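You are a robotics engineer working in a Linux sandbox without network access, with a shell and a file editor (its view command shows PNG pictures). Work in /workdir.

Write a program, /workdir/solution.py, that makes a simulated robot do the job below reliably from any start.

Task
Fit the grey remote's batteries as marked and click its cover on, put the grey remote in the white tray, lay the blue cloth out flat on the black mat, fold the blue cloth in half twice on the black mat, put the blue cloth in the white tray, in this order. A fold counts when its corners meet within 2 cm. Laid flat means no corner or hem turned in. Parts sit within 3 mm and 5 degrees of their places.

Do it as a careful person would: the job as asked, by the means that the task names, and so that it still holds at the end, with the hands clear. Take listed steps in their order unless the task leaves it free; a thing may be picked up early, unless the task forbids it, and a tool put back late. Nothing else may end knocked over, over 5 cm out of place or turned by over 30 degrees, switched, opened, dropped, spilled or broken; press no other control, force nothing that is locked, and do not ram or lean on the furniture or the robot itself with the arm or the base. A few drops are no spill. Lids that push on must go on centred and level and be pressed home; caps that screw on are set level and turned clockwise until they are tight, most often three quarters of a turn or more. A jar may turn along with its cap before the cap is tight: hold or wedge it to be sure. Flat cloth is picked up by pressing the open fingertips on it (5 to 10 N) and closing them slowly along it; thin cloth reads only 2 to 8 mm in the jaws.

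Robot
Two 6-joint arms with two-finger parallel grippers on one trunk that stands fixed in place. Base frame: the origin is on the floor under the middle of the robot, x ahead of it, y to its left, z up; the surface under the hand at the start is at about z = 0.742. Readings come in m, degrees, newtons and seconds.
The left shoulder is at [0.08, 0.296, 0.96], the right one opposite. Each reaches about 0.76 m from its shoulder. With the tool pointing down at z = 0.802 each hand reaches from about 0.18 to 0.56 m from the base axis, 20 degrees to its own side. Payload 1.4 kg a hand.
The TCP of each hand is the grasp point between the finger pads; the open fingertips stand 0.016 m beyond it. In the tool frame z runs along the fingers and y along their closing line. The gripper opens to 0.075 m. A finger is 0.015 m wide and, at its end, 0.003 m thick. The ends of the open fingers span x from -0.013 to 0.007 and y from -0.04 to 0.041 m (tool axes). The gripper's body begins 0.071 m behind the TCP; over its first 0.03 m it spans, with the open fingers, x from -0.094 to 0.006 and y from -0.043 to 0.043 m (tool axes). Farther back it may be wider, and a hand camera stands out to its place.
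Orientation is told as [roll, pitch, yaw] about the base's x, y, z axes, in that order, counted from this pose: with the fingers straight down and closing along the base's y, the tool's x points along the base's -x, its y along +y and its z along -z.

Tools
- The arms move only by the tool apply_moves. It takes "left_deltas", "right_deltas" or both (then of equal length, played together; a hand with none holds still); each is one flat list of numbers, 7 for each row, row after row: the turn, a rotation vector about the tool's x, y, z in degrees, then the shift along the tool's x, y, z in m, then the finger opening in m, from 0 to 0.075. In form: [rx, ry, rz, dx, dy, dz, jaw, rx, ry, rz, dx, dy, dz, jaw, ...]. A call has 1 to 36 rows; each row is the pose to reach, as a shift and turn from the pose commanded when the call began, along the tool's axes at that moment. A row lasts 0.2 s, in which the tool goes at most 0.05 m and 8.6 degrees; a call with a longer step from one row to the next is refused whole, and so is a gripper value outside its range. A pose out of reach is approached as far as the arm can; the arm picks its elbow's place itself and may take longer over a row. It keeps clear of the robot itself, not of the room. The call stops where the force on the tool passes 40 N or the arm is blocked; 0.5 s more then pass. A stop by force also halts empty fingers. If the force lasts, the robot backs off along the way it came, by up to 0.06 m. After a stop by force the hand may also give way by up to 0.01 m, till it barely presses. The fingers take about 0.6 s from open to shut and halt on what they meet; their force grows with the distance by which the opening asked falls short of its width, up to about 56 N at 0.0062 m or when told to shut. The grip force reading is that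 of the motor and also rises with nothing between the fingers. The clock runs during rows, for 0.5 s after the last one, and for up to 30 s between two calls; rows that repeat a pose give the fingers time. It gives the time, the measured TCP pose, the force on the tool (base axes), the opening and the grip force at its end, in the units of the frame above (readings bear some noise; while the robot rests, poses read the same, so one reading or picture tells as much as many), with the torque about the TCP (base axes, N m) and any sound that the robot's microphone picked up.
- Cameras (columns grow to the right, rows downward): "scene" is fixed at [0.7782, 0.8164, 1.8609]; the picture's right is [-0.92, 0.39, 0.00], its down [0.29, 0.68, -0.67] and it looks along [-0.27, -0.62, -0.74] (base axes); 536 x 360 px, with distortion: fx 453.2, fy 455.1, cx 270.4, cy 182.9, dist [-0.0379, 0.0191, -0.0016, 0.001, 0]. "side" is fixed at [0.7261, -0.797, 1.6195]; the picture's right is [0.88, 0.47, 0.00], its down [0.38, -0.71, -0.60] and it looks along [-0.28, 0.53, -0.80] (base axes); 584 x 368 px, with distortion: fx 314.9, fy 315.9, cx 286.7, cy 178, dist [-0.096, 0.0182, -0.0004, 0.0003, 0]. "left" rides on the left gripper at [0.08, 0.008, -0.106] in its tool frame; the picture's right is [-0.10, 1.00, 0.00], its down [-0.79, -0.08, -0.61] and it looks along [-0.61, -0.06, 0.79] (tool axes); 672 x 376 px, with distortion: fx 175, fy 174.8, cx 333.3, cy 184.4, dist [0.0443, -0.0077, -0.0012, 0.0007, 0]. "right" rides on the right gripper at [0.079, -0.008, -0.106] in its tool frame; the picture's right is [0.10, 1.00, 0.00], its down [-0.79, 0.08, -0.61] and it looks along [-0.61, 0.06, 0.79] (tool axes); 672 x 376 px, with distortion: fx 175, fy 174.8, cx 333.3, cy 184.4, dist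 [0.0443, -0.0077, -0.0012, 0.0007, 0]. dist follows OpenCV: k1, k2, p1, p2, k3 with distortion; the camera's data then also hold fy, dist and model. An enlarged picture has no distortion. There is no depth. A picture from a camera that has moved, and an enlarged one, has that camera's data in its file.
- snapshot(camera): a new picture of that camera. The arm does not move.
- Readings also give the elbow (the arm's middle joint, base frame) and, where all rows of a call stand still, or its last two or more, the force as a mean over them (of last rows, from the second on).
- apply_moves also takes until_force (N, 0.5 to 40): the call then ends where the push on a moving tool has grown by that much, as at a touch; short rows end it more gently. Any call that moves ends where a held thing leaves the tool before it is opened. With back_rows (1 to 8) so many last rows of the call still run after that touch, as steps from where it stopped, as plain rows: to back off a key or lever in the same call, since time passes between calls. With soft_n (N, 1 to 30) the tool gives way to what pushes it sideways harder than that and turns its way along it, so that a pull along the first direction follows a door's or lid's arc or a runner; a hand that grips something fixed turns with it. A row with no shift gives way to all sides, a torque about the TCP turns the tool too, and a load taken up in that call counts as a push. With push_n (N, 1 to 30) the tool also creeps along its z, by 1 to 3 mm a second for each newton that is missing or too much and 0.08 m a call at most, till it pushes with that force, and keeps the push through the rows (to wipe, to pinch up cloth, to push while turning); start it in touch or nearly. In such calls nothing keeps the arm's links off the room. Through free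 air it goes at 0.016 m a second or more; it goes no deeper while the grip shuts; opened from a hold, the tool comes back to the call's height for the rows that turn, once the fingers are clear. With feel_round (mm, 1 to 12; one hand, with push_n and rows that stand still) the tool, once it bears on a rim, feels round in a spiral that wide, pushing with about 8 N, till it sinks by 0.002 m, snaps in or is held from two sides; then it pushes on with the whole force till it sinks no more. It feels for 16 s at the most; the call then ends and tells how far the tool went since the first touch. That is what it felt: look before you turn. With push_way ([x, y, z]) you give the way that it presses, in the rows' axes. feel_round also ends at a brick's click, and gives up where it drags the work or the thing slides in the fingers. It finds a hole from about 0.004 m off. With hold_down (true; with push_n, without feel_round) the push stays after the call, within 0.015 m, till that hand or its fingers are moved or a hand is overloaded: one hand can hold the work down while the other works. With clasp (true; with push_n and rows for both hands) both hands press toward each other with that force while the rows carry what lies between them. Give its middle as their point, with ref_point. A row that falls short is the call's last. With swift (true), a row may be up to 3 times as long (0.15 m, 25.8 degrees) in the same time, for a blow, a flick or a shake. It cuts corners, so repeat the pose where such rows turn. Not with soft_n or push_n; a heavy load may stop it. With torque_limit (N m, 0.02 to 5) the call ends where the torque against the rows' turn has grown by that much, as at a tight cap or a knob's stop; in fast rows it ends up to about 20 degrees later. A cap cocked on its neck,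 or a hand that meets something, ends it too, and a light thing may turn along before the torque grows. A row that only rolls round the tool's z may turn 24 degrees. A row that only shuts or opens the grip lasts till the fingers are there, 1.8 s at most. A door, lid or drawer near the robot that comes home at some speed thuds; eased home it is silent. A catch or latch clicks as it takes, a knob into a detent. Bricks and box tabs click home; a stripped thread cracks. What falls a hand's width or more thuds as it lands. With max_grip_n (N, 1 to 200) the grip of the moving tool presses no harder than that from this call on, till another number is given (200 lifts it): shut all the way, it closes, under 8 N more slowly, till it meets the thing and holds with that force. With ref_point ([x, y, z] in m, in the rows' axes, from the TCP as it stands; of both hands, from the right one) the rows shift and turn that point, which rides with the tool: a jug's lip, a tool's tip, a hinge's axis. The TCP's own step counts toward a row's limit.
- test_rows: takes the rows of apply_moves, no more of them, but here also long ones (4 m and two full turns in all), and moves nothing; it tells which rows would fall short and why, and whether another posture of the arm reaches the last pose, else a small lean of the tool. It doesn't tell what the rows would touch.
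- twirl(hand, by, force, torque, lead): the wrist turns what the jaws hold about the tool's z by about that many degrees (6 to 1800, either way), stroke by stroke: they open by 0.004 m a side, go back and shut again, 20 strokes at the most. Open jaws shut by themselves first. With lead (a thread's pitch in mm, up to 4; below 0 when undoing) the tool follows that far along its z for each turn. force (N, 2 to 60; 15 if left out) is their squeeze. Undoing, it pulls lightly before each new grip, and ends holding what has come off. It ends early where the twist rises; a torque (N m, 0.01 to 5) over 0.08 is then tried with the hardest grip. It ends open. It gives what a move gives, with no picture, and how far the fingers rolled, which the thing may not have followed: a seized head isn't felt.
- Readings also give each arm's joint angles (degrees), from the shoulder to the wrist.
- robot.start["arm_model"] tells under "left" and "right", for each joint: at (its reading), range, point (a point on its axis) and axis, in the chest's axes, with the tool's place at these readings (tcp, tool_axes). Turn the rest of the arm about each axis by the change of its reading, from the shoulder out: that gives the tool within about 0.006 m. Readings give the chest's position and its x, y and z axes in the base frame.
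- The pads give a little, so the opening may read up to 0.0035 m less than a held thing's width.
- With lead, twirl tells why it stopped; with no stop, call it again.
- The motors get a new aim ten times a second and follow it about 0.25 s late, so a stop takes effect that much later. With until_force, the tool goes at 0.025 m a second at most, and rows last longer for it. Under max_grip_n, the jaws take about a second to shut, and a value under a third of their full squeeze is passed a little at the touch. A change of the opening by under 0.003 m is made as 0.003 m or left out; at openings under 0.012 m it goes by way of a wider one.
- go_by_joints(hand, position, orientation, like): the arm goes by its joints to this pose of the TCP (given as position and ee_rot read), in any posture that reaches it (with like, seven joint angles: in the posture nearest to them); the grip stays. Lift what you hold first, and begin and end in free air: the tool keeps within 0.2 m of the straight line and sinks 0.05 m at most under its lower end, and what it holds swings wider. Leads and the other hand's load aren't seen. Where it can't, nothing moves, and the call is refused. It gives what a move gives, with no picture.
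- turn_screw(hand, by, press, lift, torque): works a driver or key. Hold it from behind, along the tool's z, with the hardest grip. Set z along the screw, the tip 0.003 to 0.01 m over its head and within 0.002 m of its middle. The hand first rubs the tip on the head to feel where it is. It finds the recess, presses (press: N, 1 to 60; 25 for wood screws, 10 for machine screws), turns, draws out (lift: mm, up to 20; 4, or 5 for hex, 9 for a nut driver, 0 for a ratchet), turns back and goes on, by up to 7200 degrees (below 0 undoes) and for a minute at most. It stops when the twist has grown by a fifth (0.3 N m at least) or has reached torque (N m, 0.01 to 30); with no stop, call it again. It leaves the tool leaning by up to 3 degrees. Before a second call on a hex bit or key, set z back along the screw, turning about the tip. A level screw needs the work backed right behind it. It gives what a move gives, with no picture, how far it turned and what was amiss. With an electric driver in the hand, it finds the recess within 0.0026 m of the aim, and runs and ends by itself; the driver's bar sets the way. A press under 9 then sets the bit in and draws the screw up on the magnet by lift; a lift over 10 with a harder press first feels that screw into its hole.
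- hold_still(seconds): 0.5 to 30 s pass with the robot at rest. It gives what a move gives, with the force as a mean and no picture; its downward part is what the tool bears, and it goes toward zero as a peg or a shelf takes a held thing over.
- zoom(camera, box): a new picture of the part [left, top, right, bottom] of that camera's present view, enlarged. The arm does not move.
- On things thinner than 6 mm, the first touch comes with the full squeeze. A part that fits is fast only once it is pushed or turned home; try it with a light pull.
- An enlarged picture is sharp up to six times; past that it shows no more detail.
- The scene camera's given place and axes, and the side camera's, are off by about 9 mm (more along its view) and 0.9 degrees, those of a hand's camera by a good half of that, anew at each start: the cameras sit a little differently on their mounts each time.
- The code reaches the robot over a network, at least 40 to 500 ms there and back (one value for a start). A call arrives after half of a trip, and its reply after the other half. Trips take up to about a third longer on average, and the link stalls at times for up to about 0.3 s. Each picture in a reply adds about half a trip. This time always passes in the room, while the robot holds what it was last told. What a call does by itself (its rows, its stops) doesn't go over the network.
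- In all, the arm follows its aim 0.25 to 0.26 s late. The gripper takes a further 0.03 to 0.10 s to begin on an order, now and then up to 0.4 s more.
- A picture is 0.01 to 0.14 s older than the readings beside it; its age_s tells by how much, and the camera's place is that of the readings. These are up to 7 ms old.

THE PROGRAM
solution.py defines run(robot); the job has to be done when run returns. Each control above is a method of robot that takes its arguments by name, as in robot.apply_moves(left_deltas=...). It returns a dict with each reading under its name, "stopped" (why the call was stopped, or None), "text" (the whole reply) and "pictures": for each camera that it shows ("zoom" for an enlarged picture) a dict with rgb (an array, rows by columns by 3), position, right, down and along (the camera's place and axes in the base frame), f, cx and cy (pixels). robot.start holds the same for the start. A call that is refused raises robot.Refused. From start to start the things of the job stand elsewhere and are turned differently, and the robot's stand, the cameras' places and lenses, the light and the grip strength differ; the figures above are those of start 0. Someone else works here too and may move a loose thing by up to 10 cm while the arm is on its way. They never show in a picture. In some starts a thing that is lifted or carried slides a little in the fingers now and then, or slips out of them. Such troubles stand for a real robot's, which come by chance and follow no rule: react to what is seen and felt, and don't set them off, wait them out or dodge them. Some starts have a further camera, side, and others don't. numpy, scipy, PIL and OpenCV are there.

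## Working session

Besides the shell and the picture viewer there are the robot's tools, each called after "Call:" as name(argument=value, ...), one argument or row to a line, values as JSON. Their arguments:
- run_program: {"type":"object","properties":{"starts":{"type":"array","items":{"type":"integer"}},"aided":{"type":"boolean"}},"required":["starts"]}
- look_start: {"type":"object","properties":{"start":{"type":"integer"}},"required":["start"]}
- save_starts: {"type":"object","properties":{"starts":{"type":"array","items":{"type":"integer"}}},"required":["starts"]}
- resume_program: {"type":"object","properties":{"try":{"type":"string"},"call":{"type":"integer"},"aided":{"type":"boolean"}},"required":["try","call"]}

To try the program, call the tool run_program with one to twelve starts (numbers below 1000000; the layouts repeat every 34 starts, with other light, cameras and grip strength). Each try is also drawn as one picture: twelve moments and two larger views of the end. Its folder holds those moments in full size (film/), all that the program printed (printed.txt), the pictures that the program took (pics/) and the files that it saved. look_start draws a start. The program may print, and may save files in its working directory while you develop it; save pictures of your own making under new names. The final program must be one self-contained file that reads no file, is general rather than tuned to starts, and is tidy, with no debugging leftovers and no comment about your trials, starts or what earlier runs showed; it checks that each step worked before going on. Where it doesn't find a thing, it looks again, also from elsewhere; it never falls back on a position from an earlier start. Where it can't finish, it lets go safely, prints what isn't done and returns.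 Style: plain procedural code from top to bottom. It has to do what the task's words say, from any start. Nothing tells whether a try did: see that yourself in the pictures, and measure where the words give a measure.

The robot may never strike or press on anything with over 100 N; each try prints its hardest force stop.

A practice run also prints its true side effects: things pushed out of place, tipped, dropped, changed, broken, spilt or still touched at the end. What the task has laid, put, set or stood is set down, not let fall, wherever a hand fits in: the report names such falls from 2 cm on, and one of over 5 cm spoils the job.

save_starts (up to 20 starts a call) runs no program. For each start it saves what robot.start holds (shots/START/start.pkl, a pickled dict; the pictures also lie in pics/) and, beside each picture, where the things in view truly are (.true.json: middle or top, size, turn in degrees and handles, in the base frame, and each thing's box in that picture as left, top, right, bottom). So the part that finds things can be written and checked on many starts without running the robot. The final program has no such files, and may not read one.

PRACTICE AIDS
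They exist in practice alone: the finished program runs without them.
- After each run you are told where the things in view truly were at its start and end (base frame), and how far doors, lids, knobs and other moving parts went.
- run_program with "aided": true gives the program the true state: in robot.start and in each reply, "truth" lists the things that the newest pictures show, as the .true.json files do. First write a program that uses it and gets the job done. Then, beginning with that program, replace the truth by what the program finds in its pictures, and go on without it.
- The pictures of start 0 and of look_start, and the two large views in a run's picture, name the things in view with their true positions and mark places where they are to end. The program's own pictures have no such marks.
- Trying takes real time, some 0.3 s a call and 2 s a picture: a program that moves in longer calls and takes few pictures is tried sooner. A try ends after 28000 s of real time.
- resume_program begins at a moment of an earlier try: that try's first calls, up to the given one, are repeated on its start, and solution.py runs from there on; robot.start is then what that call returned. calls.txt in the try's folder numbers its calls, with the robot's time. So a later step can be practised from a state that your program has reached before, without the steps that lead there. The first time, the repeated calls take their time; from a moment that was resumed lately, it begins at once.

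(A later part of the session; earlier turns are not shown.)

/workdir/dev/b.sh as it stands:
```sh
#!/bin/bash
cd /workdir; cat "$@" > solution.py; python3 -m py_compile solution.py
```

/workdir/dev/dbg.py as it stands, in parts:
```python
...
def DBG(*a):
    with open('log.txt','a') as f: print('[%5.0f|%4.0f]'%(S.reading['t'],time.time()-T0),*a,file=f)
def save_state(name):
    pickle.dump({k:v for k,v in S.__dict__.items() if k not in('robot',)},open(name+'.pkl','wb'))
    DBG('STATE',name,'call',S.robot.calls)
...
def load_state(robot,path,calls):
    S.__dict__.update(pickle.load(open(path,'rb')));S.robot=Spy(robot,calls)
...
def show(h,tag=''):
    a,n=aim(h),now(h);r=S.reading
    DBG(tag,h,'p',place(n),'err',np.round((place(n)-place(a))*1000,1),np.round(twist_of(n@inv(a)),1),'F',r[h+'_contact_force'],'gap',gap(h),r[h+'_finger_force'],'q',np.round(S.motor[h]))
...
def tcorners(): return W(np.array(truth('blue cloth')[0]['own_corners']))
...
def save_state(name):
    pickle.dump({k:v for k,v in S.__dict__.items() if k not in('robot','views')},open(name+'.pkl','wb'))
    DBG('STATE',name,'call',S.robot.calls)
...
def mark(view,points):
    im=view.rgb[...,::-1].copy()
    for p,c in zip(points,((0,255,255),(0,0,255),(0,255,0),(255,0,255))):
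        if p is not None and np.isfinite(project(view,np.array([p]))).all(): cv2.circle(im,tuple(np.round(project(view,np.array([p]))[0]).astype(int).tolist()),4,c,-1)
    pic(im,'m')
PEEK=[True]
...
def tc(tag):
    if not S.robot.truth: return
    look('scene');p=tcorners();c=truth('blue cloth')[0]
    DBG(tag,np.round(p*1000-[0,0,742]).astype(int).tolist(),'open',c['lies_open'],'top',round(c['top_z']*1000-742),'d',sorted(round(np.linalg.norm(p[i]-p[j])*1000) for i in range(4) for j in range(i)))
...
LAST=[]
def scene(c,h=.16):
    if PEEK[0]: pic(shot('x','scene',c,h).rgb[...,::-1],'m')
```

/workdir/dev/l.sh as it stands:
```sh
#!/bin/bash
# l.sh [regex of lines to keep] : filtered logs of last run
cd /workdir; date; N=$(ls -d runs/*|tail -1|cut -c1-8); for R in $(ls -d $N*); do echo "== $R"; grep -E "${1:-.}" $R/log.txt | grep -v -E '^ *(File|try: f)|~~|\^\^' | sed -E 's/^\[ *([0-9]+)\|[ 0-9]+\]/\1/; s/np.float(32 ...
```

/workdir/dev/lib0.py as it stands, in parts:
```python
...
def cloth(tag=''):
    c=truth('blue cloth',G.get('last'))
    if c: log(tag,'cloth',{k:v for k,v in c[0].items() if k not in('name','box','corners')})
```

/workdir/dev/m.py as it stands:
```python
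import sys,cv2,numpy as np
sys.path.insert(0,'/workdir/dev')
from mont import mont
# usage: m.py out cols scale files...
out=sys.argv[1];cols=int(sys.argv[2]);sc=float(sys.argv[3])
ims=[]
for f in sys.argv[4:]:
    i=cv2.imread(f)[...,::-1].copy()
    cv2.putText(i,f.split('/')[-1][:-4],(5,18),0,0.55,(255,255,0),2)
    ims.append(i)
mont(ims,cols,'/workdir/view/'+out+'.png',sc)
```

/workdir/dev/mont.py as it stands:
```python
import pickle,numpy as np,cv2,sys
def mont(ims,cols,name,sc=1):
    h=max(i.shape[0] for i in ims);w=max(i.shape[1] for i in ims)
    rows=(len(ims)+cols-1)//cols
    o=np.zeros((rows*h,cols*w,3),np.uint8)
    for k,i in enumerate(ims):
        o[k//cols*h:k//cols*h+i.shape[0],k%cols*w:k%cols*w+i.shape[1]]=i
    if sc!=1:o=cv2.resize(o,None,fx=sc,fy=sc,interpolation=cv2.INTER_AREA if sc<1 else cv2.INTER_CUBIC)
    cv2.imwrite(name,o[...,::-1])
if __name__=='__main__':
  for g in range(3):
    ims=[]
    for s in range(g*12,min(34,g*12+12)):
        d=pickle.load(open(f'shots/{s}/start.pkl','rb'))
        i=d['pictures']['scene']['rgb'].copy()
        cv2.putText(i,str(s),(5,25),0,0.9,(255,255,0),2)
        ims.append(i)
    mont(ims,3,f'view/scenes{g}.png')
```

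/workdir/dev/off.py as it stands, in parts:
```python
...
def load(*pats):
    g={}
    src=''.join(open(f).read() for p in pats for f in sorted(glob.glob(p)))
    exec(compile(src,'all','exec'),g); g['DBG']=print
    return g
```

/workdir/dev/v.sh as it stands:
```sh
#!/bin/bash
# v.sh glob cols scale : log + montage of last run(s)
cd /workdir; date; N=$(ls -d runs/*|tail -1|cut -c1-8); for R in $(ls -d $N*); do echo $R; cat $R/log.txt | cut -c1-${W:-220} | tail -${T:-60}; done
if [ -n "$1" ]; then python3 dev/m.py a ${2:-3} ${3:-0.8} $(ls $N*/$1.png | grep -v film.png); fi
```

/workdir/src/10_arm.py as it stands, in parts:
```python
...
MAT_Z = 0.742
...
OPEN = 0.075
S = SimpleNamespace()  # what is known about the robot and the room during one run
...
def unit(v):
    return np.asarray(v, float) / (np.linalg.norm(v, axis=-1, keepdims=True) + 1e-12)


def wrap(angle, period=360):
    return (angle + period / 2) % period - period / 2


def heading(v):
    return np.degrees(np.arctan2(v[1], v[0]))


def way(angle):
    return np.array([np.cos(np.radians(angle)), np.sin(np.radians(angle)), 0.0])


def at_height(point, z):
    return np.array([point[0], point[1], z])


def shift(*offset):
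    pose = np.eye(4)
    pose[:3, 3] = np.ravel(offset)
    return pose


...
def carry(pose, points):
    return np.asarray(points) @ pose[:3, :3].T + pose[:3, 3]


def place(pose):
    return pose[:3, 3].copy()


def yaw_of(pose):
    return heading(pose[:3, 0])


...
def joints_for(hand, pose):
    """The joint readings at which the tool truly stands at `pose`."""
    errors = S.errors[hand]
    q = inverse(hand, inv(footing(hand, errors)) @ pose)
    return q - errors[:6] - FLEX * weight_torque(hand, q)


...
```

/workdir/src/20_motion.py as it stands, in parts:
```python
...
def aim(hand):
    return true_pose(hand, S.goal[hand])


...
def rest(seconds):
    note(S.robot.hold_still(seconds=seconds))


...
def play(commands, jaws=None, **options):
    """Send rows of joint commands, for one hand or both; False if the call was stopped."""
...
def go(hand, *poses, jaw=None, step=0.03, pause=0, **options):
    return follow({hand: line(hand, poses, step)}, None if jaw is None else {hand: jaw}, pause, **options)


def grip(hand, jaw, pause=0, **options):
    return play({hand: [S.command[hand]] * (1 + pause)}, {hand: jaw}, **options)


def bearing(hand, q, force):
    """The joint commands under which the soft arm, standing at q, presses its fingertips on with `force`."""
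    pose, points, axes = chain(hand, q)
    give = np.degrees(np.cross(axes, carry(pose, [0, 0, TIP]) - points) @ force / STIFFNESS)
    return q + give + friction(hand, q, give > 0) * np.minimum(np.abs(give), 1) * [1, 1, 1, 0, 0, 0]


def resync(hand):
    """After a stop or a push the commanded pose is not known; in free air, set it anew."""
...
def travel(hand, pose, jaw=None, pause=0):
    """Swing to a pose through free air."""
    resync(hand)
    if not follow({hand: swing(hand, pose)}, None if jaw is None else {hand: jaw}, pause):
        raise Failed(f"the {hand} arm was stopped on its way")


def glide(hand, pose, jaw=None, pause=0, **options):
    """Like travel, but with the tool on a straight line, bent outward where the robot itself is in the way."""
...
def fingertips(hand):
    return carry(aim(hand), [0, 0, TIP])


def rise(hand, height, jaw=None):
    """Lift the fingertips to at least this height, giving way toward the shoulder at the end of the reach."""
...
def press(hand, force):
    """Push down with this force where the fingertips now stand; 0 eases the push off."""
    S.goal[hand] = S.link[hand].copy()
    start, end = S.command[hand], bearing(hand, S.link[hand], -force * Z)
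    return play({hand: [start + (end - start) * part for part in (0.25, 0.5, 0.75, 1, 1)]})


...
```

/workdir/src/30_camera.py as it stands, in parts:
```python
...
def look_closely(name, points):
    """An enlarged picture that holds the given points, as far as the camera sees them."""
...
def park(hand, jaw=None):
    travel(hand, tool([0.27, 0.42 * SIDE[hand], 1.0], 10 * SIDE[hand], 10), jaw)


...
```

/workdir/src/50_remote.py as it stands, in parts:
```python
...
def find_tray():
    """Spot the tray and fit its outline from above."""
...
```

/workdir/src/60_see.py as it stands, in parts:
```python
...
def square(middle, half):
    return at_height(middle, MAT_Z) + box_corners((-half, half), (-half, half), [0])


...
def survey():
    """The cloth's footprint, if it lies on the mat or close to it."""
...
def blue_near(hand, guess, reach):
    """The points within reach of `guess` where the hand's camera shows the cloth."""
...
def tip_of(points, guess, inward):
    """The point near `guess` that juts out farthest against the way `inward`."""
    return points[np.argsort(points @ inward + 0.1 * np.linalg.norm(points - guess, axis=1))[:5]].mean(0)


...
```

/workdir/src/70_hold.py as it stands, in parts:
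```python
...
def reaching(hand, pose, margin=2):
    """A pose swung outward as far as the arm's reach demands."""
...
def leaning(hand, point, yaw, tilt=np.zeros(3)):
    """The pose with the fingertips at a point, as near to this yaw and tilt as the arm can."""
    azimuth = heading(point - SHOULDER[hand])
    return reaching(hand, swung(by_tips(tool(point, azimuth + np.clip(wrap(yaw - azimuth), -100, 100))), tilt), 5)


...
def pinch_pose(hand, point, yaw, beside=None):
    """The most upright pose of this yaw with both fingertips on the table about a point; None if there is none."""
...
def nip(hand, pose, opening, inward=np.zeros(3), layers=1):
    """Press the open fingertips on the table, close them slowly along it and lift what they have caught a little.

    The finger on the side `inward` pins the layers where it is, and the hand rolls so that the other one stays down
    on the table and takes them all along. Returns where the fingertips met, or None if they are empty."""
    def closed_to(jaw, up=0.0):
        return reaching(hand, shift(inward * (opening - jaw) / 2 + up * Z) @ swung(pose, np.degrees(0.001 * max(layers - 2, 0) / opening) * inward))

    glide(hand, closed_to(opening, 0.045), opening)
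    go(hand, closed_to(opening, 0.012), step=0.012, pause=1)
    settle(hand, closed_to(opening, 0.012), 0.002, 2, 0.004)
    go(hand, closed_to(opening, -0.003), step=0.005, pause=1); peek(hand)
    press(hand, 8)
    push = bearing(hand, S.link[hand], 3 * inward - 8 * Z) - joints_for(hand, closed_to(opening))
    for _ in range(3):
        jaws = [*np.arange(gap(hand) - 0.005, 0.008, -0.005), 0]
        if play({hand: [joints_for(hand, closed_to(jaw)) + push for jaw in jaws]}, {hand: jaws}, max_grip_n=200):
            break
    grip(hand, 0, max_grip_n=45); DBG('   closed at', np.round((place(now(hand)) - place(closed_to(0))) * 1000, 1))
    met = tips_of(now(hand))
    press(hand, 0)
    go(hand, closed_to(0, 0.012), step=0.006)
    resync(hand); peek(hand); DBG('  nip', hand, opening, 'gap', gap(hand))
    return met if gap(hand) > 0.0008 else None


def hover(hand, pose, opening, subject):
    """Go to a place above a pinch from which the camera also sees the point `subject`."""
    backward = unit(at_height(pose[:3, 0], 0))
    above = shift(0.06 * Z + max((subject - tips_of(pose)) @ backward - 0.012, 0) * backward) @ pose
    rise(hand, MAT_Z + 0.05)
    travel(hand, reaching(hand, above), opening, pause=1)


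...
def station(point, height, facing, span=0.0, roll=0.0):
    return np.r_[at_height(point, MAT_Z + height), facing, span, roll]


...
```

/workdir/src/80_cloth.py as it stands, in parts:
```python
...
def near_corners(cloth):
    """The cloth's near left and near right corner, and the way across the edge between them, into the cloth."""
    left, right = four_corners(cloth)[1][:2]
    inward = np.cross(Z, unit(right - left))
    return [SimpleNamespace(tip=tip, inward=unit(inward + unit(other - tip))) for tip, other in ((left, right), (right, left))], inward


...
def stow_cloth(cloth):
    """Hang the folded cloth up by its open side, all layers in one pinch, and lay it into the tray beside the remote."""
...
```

View /workdir/view/a.png

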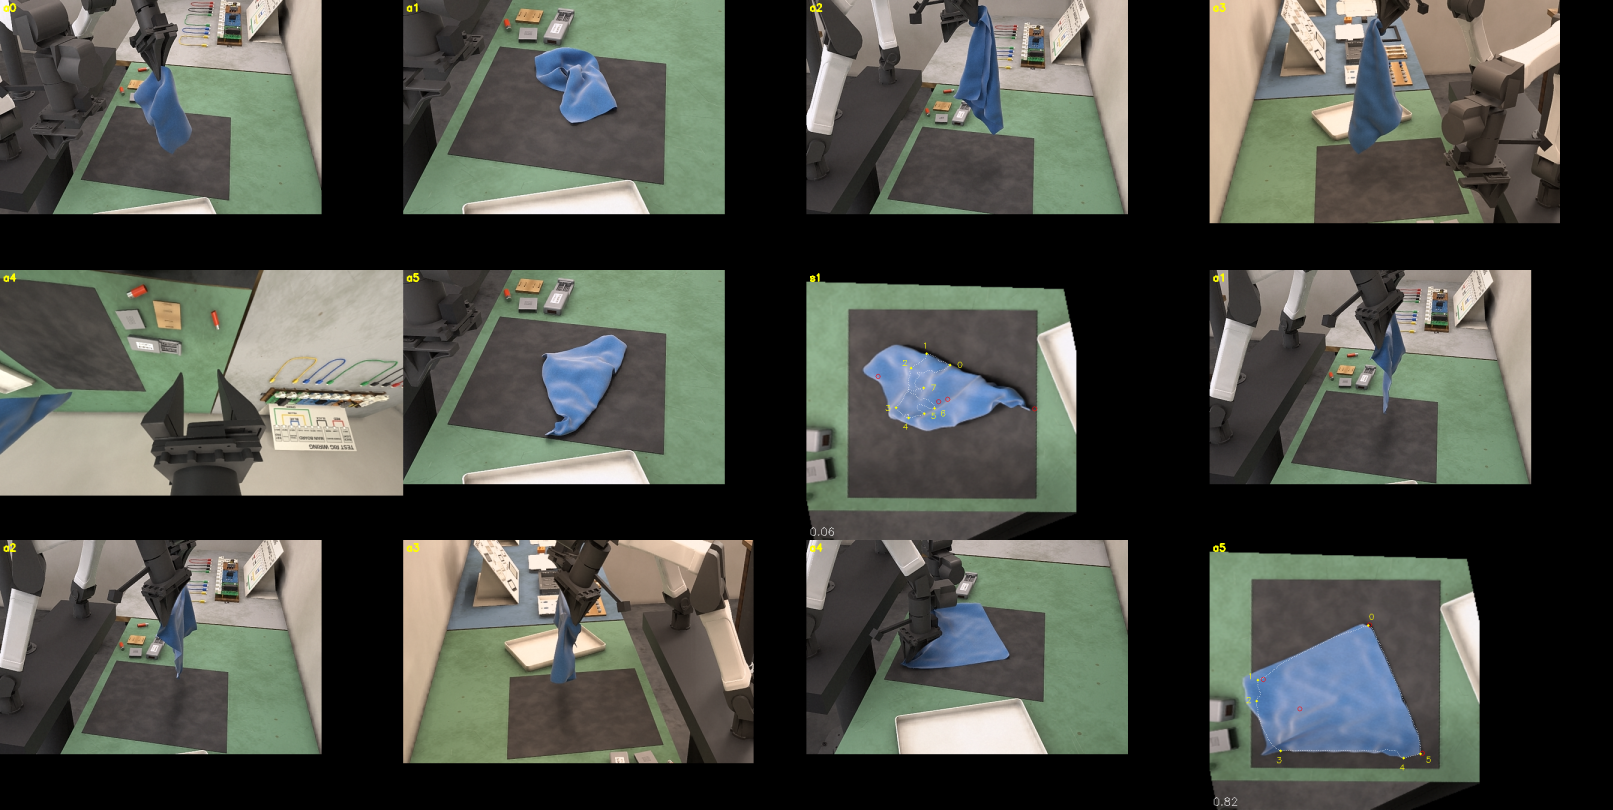

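```bash
cd /workdir; python3 - <<'E'
import re
s=open('src/70_hold.py').read()
s=s.replace("np.degrees(0.001 * max(layers - 2, 0) / opening)","np.degrees(0.001 * (layers - 1) / opening)")
open('src/70_hold.py','w').write(s)
E
cat >> src/80_cloth.py <<'E'


def pat(hand, point, yaw):
    """Press the cloth down with the fingertips."""
    pose = pinch_pose(hand, point, yaw)
    rise(hand, MAT_Z + 0.05)
    glide(hand, shift(0, 0, 0.05) @ pose, 0.015)
    go(hand, shift(0, 0, -0.002) @ pose, step=0.008, pause=1)
    press(hand, 10)
    press(hand, 0)
    rise(hand, MAT_Z + 0.05)
    resync(hand)
E
cat > dev/e7.py <<'E'
P=SimpleNamespace(d2=.055,o2=.04,d3=.04,o3=.045,h=.1)
@guard
def run(robot):
    n=int(os.getcwd().split('/')[-1][:3]);P.d3,P.o3={1:(.045,.05),0:(.06,.05)}[n%2]
    load_state(robot,'/workdir/runs/078_start1/quarter.pkl',307);S.holds=[];S.place={};S.load=None
    DBG(P);c=survey();tc('start')
    if n%2:
        (_,k),inw=near_corners(c);park('left');pat('right',k.tip+.02*k.inward,45);tc('patted');c=survey()
    stow_cloth(c);tc('off');rise('right',.9);park('right');scene(place(S.place['tray']),.14);tc('end')
E
dev/b.sh src/[1-8]*.py dev/dbg.py dev/e7.py
```

```text
(no output)
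```

Call:
resume_program(
  try="078_start1",
  call=307,
  aided=true,
)

```text
start 1: the program ran to its end; ended at 473 s after 60 calls; force stops 0; side effects: none; picture: runs/079_start1/film.png
truly, at the start (base frame, m): grey remote middle [0.362, 0.299, 0.751], turned -94.0 degrees; red battery middle [0.269, 0.489, 0.747], turned 28.0 degrees; red battery middle [0.223, 0.281, 0.747], turned -67.0 degrees; battery cover middle [0.288, 0.243, 0.746], turned -81.0 degrees; white tray top [0.485, -0.418, 0.744], turned -67.0 degrees; blue cloth middle [0.549, 0.351, 0.757], its own corners [[0.447, 0.368, 0.741], [0.49, 0.269, 0.741], [0.627, 0.377, 0.741], [0.498, 0.445, 0.747]], 30% lying open; black mat top [0.436, -0.03, 0.742], turned -90.0 degrees; battery rest middle [0.269, 0.35, 0.745], turned -90.0 degrees
truly, at the end (base frame, m): grey remote middle [0.362, 0.299, 0.751], turned -94.0 degrees; red battery middle [0.269, 0.489, 0.747], turned 28.0 degrees; red battery middle [0.223, 0.281, 0.747], turned -67.0 degrees; battery cover middle [0.288, 0.243, 0.746], turned -81.0 degrees; white tray top [0.485, -0.418, 0.744], turned -67.0 degrees; blue cloth middle [0.484, -0.394, 0.754], its own corners [[0.474, -0.49, 0.763], [0.481, -0.485, 0.762], [0.382, -0.439, 0.745], [0.484, -0.49, 0.745]], 23% lying open; black mat top [0.436, -0.03, 0.742], turned -90.0 degrees; battery rest middle [0.269, 0.35, 0.745], turned -90.0 degrees; white tray middle [0.485, -0.418, 0.752], turned -67.0 degrees; round lens middle [0.286, -0.705, 0.758], turned -90.0 degrees; round lens middle [0.336, -0.705, 0.758], turned -90.0 degrees; round lens middle [0.286, -0.745, 0.758], turned -90.0 degrees; round lens middle [0.336, -0.745, 0.758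], turned -90.0 degrees
```

```bash
cd /workdir; W=200 dev/v.sh 'm0*' 4 0.55
```

```text
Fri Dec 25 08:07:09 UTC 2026
runs/079_start1
[  409|  71] namespace(d2=0.055, o2=0.04, d3=0.045, o3=0.05, h=0.1)
[  411|  75] SURVEY 1 area 0.25 [(0, 92, 3), (1, 99, 5), (2, 91, 4), (3, 97, 5)]
[  411|  76] start [[338, -201, 19], [349, -195, 11], [333, -202, 7], [329, -197, 3]] open 0.26 top 33 d [8, 13, 15, 18, 19, 22]
[  422|  98] patted [[336, -201, 17], [349, -197, 9], [333, -203, 5], [329, -198, 2]] open 0.26 top 32 d [7, 13, 16, 17, 18, 21]
[  426| 104] SURVEY 2 area 0.25 [(0, 90, 3), (1, 93, 6), (2, 90, 3), (3, 98, 4)]
[  431| 111] search tray [ 0.484 -0.432  0.74 ] 24 0.72
[  438| 119] tray [ 0.4853 -0.4364  0.7424] 22.58425007185768 0.5796703296703297
[  451| 146]    closed at [ 1.2 -2.9  3.2]
[  453| 155]   nip right 0.05 gap 0.0032
[  453| 156] taken [[350, -171, 34], [361, -169, 34], [340, -204, 5], [343, -182, 17]] open 0.24 top 36 d [11, 21, 25, 28, 45, 50]
[  458| 173] carried [[457, -448, 208], [465, -442, 209], [374, -427, 3], [464, -458, 199]] open 0.14 top 209 d [10, 15, 19, 218, 222, 226]
[  458| 178] tray [ 0.4851 -0.4368  0.7436] -157.33106010021348 0.5852941176470589
[  466| 199] placed [[468, -490, 30], [477, -485, 32], [383, -457, 3], [475, -495, 21]] open 0.22 top 40 d [10, 12, 15, 96, 102, 103]
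[  469| 207] off [[473, -508, 21], [480, -503, 20], [382, -456, 3], [483, -508, 3]] open 0.23 top 36 d [9, 18, 21, 107, 110, 114]
[  473| 211] end [[473, -508, 21], [480, -503, 20], [382, -456, 3], [483, -508, 3]] open 0.23 top 36 d [9, 18, 21, 107, 110, 114]
```

View /workdir/view/a.png

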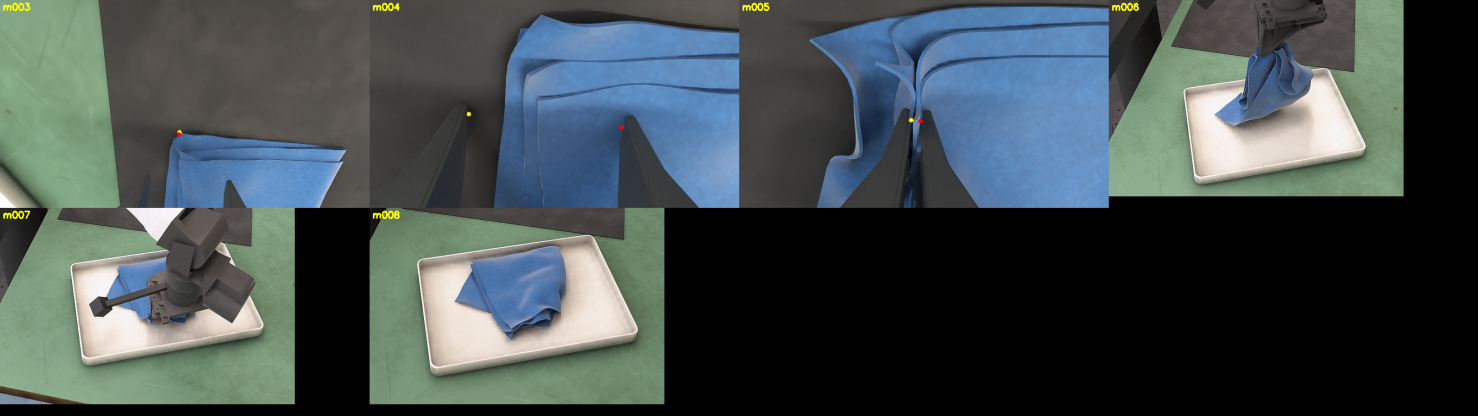

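```bash
cd /workdir; python3 - <<'E'
s=open('src/70_hold.py').read()
s=s.replace("np.degrees(0.001 * (layers - 1) / opening)","np.degrees(np.arctan(P.t * (layers - 1) / max(jaw + 0.003, 0.012)))")
s=s.replace("3 * inward - 8 * Z","P.b * inward - 8 * Z")
open('src/70_hold.py','w').write(s)
E
cat > dev/e7.py <<'E'
P=SimpleNamespace(d2=.055,o2=.04,d3=.05,o3=.05,h=.1,t=.0015,b=5.5)
def stow_dart(cloth):
    tray = find_tray()
    (_, corner), inward = near_corners(cloth)
    hand='right';yaw=heading(corner.inward)
    pose=pinch_pose(hand,corner.tip+.026*corner.inward,yaw)
    hover(hand,pose,OPEN,corner.tip)
    points = blue_near(hand, corner.tip, 0.07)
    tip = tip_of(points[np.linalg.norm(points - corner.tip, axis=1) < 0.045], corner.tip, corner.inward); mark(LAST[0], [corner.tip, tip])
    pose=pinch_pose(hand,tip+.027*corner.inward,yaw)
    nip(hand,pose,OPEN);tc('taken')
    start=aim(hand)
    go(hand,reaching(hand,shift(.03*corner.inward+.06*Z)@start),reaching(hand,shift(.08*corner.inward+.2*Z)@start),step=.015);tc('up');scene(cloth.middle+.1*Z)
    facing=90+wrap(yaw_of(tray),180)-45
    end=carry(tray,[-.03,0,0])-.08*way(facing)
    def at(back,h): return leaning(hand,at_height(end+back*way(facing),MAT_Z+h),facing)
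    glide(hand,at(.19,.235),pause=2);tc('carried');scene(end+.1*Z)
    go(hand,at(.19,.2),at(.03,.06),at(0,.012),step=.012,pause=1);tc('placed');scene(end)
    grip(hand,.03,1);rise(hand,.82)
@guard
def run(robot):
    n=int(os.getcwd().split('/')[-1][:3])
    load_state(robot,'/workdir/runs/078_start1/quarter.pkl',307);S.holds=[];S.place={};S.load=None
    DBG(P);c=survey();tc('start')
    (stow_dart if n%2 else stow_cloth)(c);tc('off');rise('right',.9);park('right');scene(place(S.place['tray']),.14);tc('end')
E
dev/b.sh src/[1-8]*.py dev/dbg.py dev/e7.py
```

```text
(no output)
```

Call:
resume_program(
  try="078_start1",
  call=307,
  aided=true,
)

```text
start 1: the program ran to its end; ended at 458 s after 47 calls; force stops 0; side effects: none; picture: runs/080_start1/film.png
truly, at the start (base frame, m): grey remote middle [0.362, 0.299, 0.751], turned -94.0 degrees; red battery middle [0.269, 0.489, 0.747], turned 28.0 degrees; red battery middle [0.223, 0.281, 0.747], turned -67.0 degrees; battery cover middle [0.288, 0.243, 0.746], turned -81.0 degrees; white tray top [0.485, -0.418, 0.744], turned -67.0 degrees; blue cloth middle [0.549, 0.351, 0.757], its own corners [[0.447, 0.368, 0.741], [0.49, 0.269, 0.741], [0.627, 0.377, 0.741], [0.498, 0.445, 0.747]], 30% lying open; black mat top [0.436, -0.03, 0.742], turned -90.0 degrees; battery rest middle [0.269, 0.35, 0.745], turned -90.0 degrees
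truly, at the end (base frame, m): grey remote middle [0.362, 0.299, 0.751], turned -94.0 degrees; red battery middle [0.269, 0.489, 0.747], turned 28.0 degrees; red battery middle [0.223, 0.281, 0.747], turned -67.0 degrees; battery cover middle [0.288, 0.243, 0.746], turned -81.0 degrees; white tray top [0.485, -0.418, 0.744], turned -67.0 degrees; blue cloth middle [0.489, -0.395, 0.755], its own corners [[0.469, -0.488, 0.764], [0.483, -0.48, 0.765], [0.474, -0.483, 0.754], [0.472, -0.491, 0.746]], 24% lying open; black mat top [0.436, -0.03, 0.742], turned -90.0 degrees; battery rest middle [0.269, 0.35, 0.745], turned -90.0 degrees; white tray middle [0.485, -0.418, 0.752], turned -67.0 degrees; round lens middle [0.286, -0.705, 0.758], turned -90.0 degrees; round lens middle [0.336, -0.705, 0.758], turned -90.0 degrees; round lens middle [0.286, -0.745, 0.758], turned -90.0 degrees; round lens middle [0.336, -0.745, 0.758], turned -90.0 degrees
```

Call:
resume_program(
  try="078_start1",
  call=307,
  aided=true,
)

```text
start 1: the program ran to its end; ended at 459 s after 46 calls; force stops 0; side effects: none; picture: runs/081_start1/film.png
truly, at the start (base frame, m): grey remote middle [0.362, 0.299, 0.751], turned -94.0 degrees; red battery middle [0.269, 0.489, 0.747], turned 28.0 degrees; red battery middle [0.223, 0.281, 0.747], turned -67.0 degrees; battery cover middle [0.288, 0.243, 0.746], turned -81.0 degrees; white tray top [0.485, -0.418, 0.744], turned -67.0 degrees; blue cloth middle [0.549, 0.351, 0.757], its own corners [[0.447, 0.368, 0.741], [0.49, 0.269, 0.741], [0.627, 0.377, 0.741], [0.498, 0.445, 0.747]], 30% lying open; black mat top [0.436, -0.03, 0.742], turned -90.0 degrees; battery rest middle [0.269, 0.35,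 0.745], turned -90.0 degrees
truly, at the end (base frame, m): grey remote middle [0.362, 0.299, 0.751], turned -94.0 degrees; red battery middle [0.269, 0.489, 0.747], turned 28.0 degrees; red battery middle [0.223, 0.281, 0.747], turned -67.0 degrees; battery cover middle [0.288, 0.243, 0.746], turned -81.0 degrees; white tray top [0.485, -0.418, 0.744], turned -67.0 degrees; blue cloth middle [0.511, -0.412, 0.755], its own corners [[0.468, -0.5, 0.773], [0.476, -0.491, 0.765], [0.486, -0.509, 0.757], [0.477, -0.506, 0.745]], 22% lying open; black mat top [0.436, -0.03, 0.742], turned -90.0 degrees; battery rest middle [0.269, 0.35, 0.745], turned -90.0 degrees; white tray middle [0.485, -0.418, 0.752], turned -67.0 degrees; round lens middle [0.286, -0.705, 0.758], turned -90.0 degrees; round lens middle [0.336, -0.705, 0.758], turned -90.0 degrees; round lens middle [0.286, -0.745, 0.758], turned -90.0 degrees; round lens middle [0.336, -0.745, 0.758], turned -90.0 degrees
```

```bash
cd /workdir; for r in 080 081; do cut -c1-170 runs/${r}_start1/log.txt | grep -v -E 'tray|SURVEY'; done; python3 dev/m.py a 4 0.55 runs/080_start1/m0*.png runs/081_start1/m0*.png
```

```text
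[  409|   1] namespace(d2=0.055, o2=0.04, d3=0.05, o3=0.05, h=0.1, t=0.0015, b=5.5)
[  411|   6] start [[338, -201, 19], [349, -195, 11], [333, -202, 7], [329, -197, 3]] open 0.26 top 33 d [8, 13, 15, 18, 19, 22]
[  435|  48]    closed at [1.7 5.3 2.8]
[  438|  57]   nip right 0.05 gap 0.004
[  438|  58] taken [[353, -176, 36], [361, -173, 34], [351, -176, 27], [352, -185, 27]] open 0.23 top 42 d [9, 9, 9, 13, 13, 17]
[  444|  79] carried [[459, -447, 212], [466, -443, 209], [458, -451, 203], [460, -458, 211]] open 0.12 top 219 d [9, 10, 11, 11, 13, 16]
[  451| 109] placed [[472, -485, 37], [478, -480, 35], [470, -485, 27], [475, -494, 27]] open 0.22 top 46 d [8, 10, 10, 12, 14, 16]
[  454| 118] off [[468, -506, 22], [482, -498, 23], [473, -501, 12], [471, -509, 4]] open 0.24 top 45 d [11, 12, 15, 16, 18, 25]
[  458| 121] end [[468, -506, 22], [482, -498, 23], [473, -501, 12], [471, -509, 4]] open 0.24 top 45 d [11, 12, 15, 16, 18, 25]
[  409|   1] namespace(d2=0.055, o2=0.04, d3=0.05, o3=0.05, h=0.1, t=0.0015, b=5.5)
[  411|   5] start [[338, -201, 19], [349, -195, 11], [333, -202, 7], [329, -197, 3]] open 0.26 top 33 d [8, 13, 15, 18, 19, 22]
[  436|  48]    closed at [ 1.9 -3.2  1.6]
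[  439|  57]   nip right 0.075 gap 0.0049
[  439|  58] taken [[340, -187, 53], [350, -185, 41], [353, -201, 23], [339, -198, 25]] open 0.21 top 53 d [14, 16, 23, 24, 30, 36]
[  443|  73] up [[395, -130, 250], [406, -128, 239], [395, -145, 209], [395, -141, 222]] open 0.12 top 250 d [14, 16, 24, 30, 36, 44]
[  445|  82] carried [[536, -339, 268], [547, -332, 259], [552, -355, 230], [545, -350, 242]] open 0.12 top 269 d [15, 16, 25, 30, 37, 44]
[  451| 103] placed [[474, -510, 51], [483, -502, 39], [490, -509, 27], [474, -519, 24]] open 0.18 top 51 d [16, 17, 19, 24, 28, 29]
[  454| 114] off [[467, -518, 31], [475, -509, 23], [485, -527, 15], [476, -524, 3]] open 0.22 top 40 d [14, 15, 22, 25, 26, 30]
[  459| 118] end [[467, -518, 31], [475, -509, 23], [485, -527, 15], [476, -524, 3]] open 0.22 top 40 d [14, 15, 22, 25, 26, 30]
```

View /workdir/view/a.png

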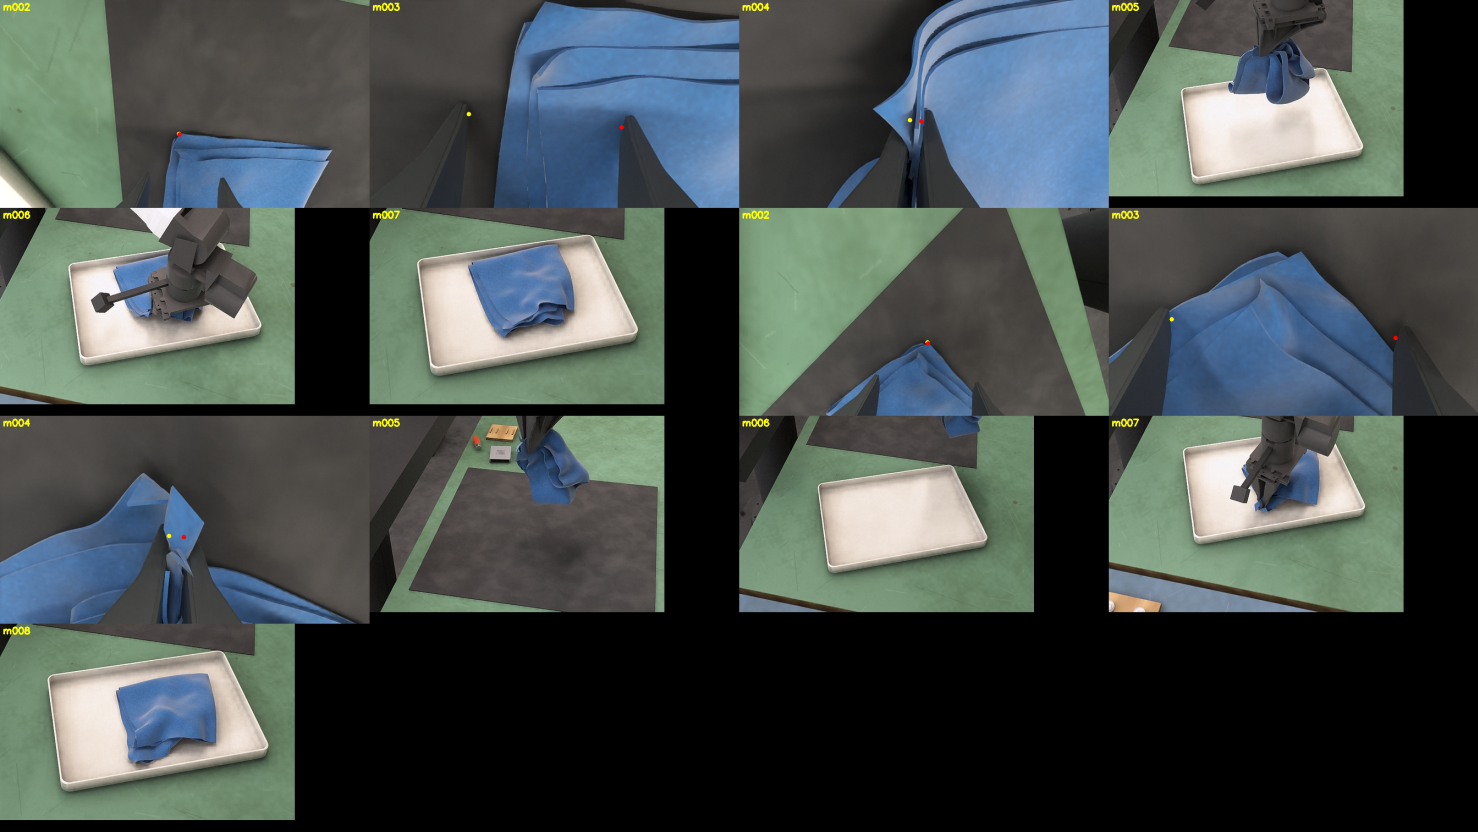

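```bash
cd /workdir
cat > dev/e7.py <<'E'
P=SimpleNamespace(d2=.055,o2=.04,d3=.05,o3=.05,h=.1,t=.0015,b=5.5)
def dab(point,yaw,force,move=None,opening=0.0):
    hand='right';pose=shift(0,0,.002)@pinch_pose(hand,point,yaw)
    rise(hand, MAT_Z + 0.07)
    glide(hand, shift(0, 0, 0.06) @ pose, opening)
    go(hand, shift(0, 0, -0.002) @ pose, step=0.008, pause=1)
    press(hand, force);tc('  under')
    if move is not None:
        push = bearing(hand, S.link[hand], force*.8*unit(move) - force * Z) - S.link[hand]
        play({hand:[joints_for(hand,shift(move*k)@pose)+push for k in np.linspace(.2,1,5)]});show(hand)
    else: rest(3)
    press(hand, 0)
    rise(hand, MAT_Z + 0.07)
    resync(hand)
@guard
def run(robot):
    load_state(robot,'/workdir/runs/078_start1/quarter.pkl',307);S.holds=[];S.place={};S.load=None
    PEEK[0]=False;c=survey();tc('start')
    stow_cloth(c);tc('off');save_state('intray');PEEK[0]=True
    p=S.station[:3];f=S.station[3];k=tcorners().mean(0);yaw=f-90
    def see(tag):
        tc(tag);travel('right',leaning('right',at_height(k-.09*way(yaw),.80),yaw),OPEN,1);mark(look_closely('right',square(k,.05)),[])
    see('first')
    dab(p+.005*way(f),yaw,15);see('pat at pinch')
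    dab(p+.035*way(f),yaw,15);see('pat behind')
    dab(k+.015*way(f-45),yaw,15);see('pat corner')
    dab(k+.03*way(f-45),yaw,4,-.008*way(f-45));see('stroke')
    park('right');scene(place(S.place['tray']),.14)
E
dev/b.sh src/[1-8]*.py dev/dbg.py dev/e7.py
```

```text
(no output)
```

Call:
resume_program(
  try="078_start1",
  call=307,
  aided=true,
)

```text
start 1: the program ran to its end; ended at 514 s after 88 calls; force stops 0; side effects: none; picture: runs/082_start1/film.png
truly, at the start (base frame, m): grey remote middle [0.362, 0.299, 0.751], turned -94.0 degrees; red battery middle [0.269, 0.489, 0.747], turned 28.0 degrees; red battery middle [0.223, 0.281, 0.747], turned -67.0 degrees; battery cover middle [0.288, 0.243, 0.746], turned -81.0 degrees; white tray top [0.485, -0.418, 0.744], turned -67.0 degrees; blue cloth middle [0.549, 0.351, 0.757], its own corners [[0.447, 0.368, 0.741], [0.49, 0.269, 0.741], [0.627, 0.377, 0.741], [0.498, 0.445, 0.747]], 30% lying open; black mat top [0.436, -0.03, 0.742], turned -90.0 degrees; battery rest middle [0.269, 0.35, 0.745], turned -90.0 degrees
truly, at the end (base frame, m): grey remote middle [0.362, 0.299, 0.751], turned -94.0 degrees; red battery middle [0.269, 0.489, 0.747], turned 28.0 degrees; red battery middle [0.223, 0.281, 0.747], turned -67.0 degrees; battery cover middle [0.288, 0.243, 0.746], turned -81.0 degrees; white tray top [0.485, -0.418, 0.744], turned -67.0 degrees; blue cloth middle [0.486, -0.408, 0.752], its own corners [[0.46, -0.504, 0.757], [0.473, -0.498, 0.754], [0.464, -0.498, 0.746], [0.457, -0.511, 0.745]], 25% lying open; black mat top [0.436, -0.03, 0.742], turned -90.0 degrees; battery rest middle [0.269, 0.35, 0.745], turned -90.0 degrees; white tray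 middle [0.485, -0.418, 0.752], turned -67.0 degrees; round lens middle [0.286, -0.705, 0.758], turned -90.0 degrees; round lens middle [0.336, -0.705, 0.758], turned -90.0 degrees; round lens middle [0.286, -0.745, 0.758], turned -90.0 degrees; round lens middle [0.336, -0.745, 0.758], turned -90.0 degrees
```

```bash
cd /workdir; W=170 dev/l.sh 'open|STATE|Error|line'; python3 dev/m.py a 4 0.55 runs/082_start1/m0*.png
```

```text
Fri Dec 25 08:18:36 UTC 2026
== runs/082_start1
411 start [[338, -201, 19], [349, -195, 11], [333, -202, 7], [329, -197, 3]] open 0.26 top 33 d [8, 13, 15, 18, 19, 22]
438 taken [[352, -174, 36], [362, -172, 34], [343, -173, 20], [340, -174, 26]] open 0.23 top 40 d [7, 10, 16, 18, 23, 24]
444 carried [[456, -448, 211], [465, -443, 209], [451, -453, 196], [447, -453, 202]] open 0.11 top 219 d [7, 10, 14, 17, 22, 22]
451 placed [[468, -483, 35], [477, -478, 34], [461, -483, 17], [458, -486, 25]] open 0.23 top 46 d [9, 9, 14, 19, 22, 23]
454 off [[467, -505, 22], [481, -498, 22], [471, -501, 10], [470, -512, 5]] open 0.24 top 48 d [12, 13, 16, 16, 19, 25]
454 STATE intray call 346
454 first [[467, -505, 22], [481, -498, 22], [471, -501, 10], [470, -512, 5]] open 0.24 top 48 d [12, 13, 16, 16, 19, 25]
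462 under [[467, -507, 19], [481, -499, 19], [471, -502, 6], [467, -515, 6]] open 0.24 top 37 d [14, 14, 15, 16, 17, 25]
469 pat at pinch [[466, -509, 17], [479, -503, 14], [470, -503, 5], [464, -516, 3]] open 0.25 top 38 d [13, 14, 14, 15, 16, 23]
476 under [[466, -509, 18], [478, -503, 15], [470, -504, 5], [464, -516, 3]] open 0.25 top 37 d [13, 14, 14, 14, 17, 23]
483 pat behind [[465, -510, 18], [478, -503, 15], [470, -504, 5], [463, -516, 3]] open 0.25 top 37 d [13, 14, 15, 15, 16, 23]
491 under [[466, -512, 5], [479, -504, 6], [469, -504, 2], [462, -518, 3]] open 0.25 top 36 d [7, 9, 11, 15, 16, 22]
498 pat corner [[465, -511, 14], [477, -505, 12], [469, -505, 4], [462, -518, 3]] open 0.25 top 36 d [11, 12, 13, 14, 15, 22]
506 under [[465, -509, 16], [477, -504, 12], [469, -504, 3], [463, -518, 3]] open 0.25 top 36 d [12, 14, 14, 15, 16, 22]
510 stroke [[459, -522, 15], [472, -516, 12], [463, -516, 4], [456, -529, 3]] open 0.25 top 36 d [12, 13, 14, 15, 15, 22]
```

View /workdir/view/a.png

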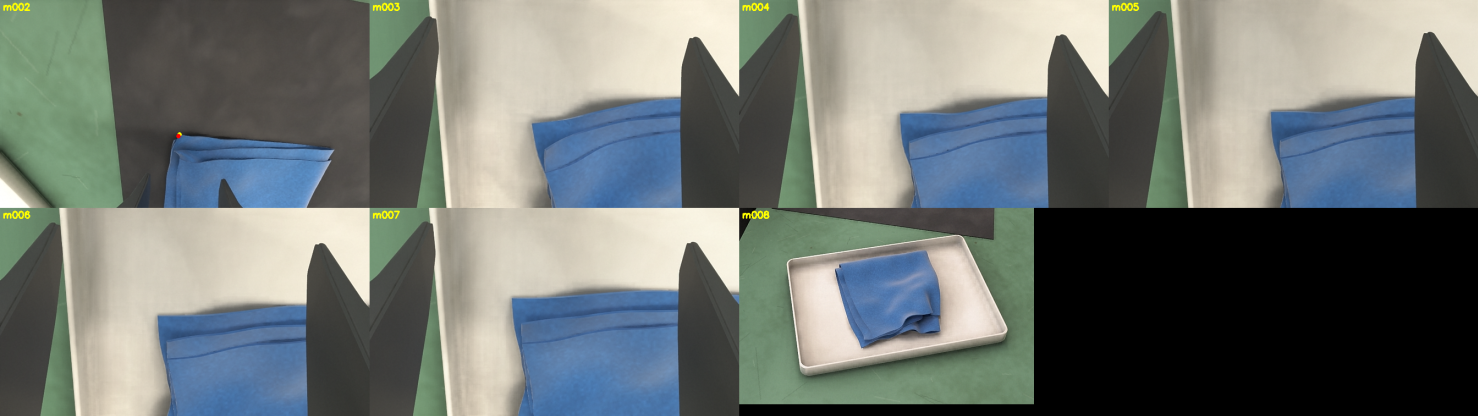

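```bash
cd /workdir
python3 - <<'E'
import json,glob,numpy as np
ds=[]
for s in range(34):
    t=json.load(open(f'shots/{s}/pics/000_scene.true.json'));t=t if isinstance(t,list) else t.get('things',t)
    g=lambda n:[x for x in t if x['name']==n]
    m=g('black mat')[0];tr=[x for x in g('white tray') if 'top' in x];r=g('battery rest')
    if not tr: continue
    tr=tr[0];a=np.radians(tr['yaw']+90);c=np.array(tr['top'][:2])
    P=np.array([c+sx*.155*np.array([np.cos(a),np.sin(a)])+sy*.105*np.array([-np.sin(a),np.cos(a)]) for sx in(-1,1) for sy in(-1,1)])
    ds.append((round(m['top'][1]-.21-P[:,1].max(),3),round(r[0]['centre'][1]-m['top'][1]-.21,2) if r else None,round(r[0]['centre'][0]-m['top'][0],2) if r else None))
print(sorted(ds,key=lambda d:d[0])[:12]);print(sorted([d for d in ds if d[1]],key=lambda d:d[1])[:8]);print(r)
E
grep -n "^CELL\|^TABLE\|^TRAY" src/40_parts.py
```

```text
[(np.float64(0.018), 0.19, -0.18), (np.float64(0.02), 0.2, -0.17), (np.float64(0.021), 0.17, -0.17), (np.float64(0.021), 0.16, -0.16), (np.float64(0.022), 0.17, -0.17), (np.float64(0.023), 0.17, -0.17), (np.float64(0.023), 0.17, -0.17), (np.float64(0.024), 0.21, -0.16), (np.float64(0.025), 0.17, -0.17), (np.float64(0.025), 0.15, -0.16), (np.float64(0.026), 0.21, -0.17), (np.float64(0.027), 0.17, -0.17)]
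[(np.float64(0.025), 0.15, -0.16), (np.float64(0.038), 0.15, -0.18), (np.float64(0.05), 0.16, -0.17), (np.float64(0.03), 0.16, -0.11), (np.float64(0.021), 0.16, -0.16), (np.float64(0.023), 0.17, -0.17), (np.float64(0.021), 0.17, -0.17), (np.float64(0.031), 0.17, -0.17)]
[{'name': 'battery rest', 'centre': [0.369, 0.25, 0.745], 'size': [0.07, 0.066, 0.011], 'yaw': -90.0, 'tilt': 0, 'foot_top_z': [0.74, 0.751], 'box': [281, 102, 299, 116]}]
125:TRAY = [block((-155, 155), (-105, 105), (0, 25))]
130:CELL = 0.002
131:TABLE = np.stack([*np.meshgrid(np.arange(0.12, 0.8, CELL), np.arange(-0.74, 0.7, CELL))], -1)
```

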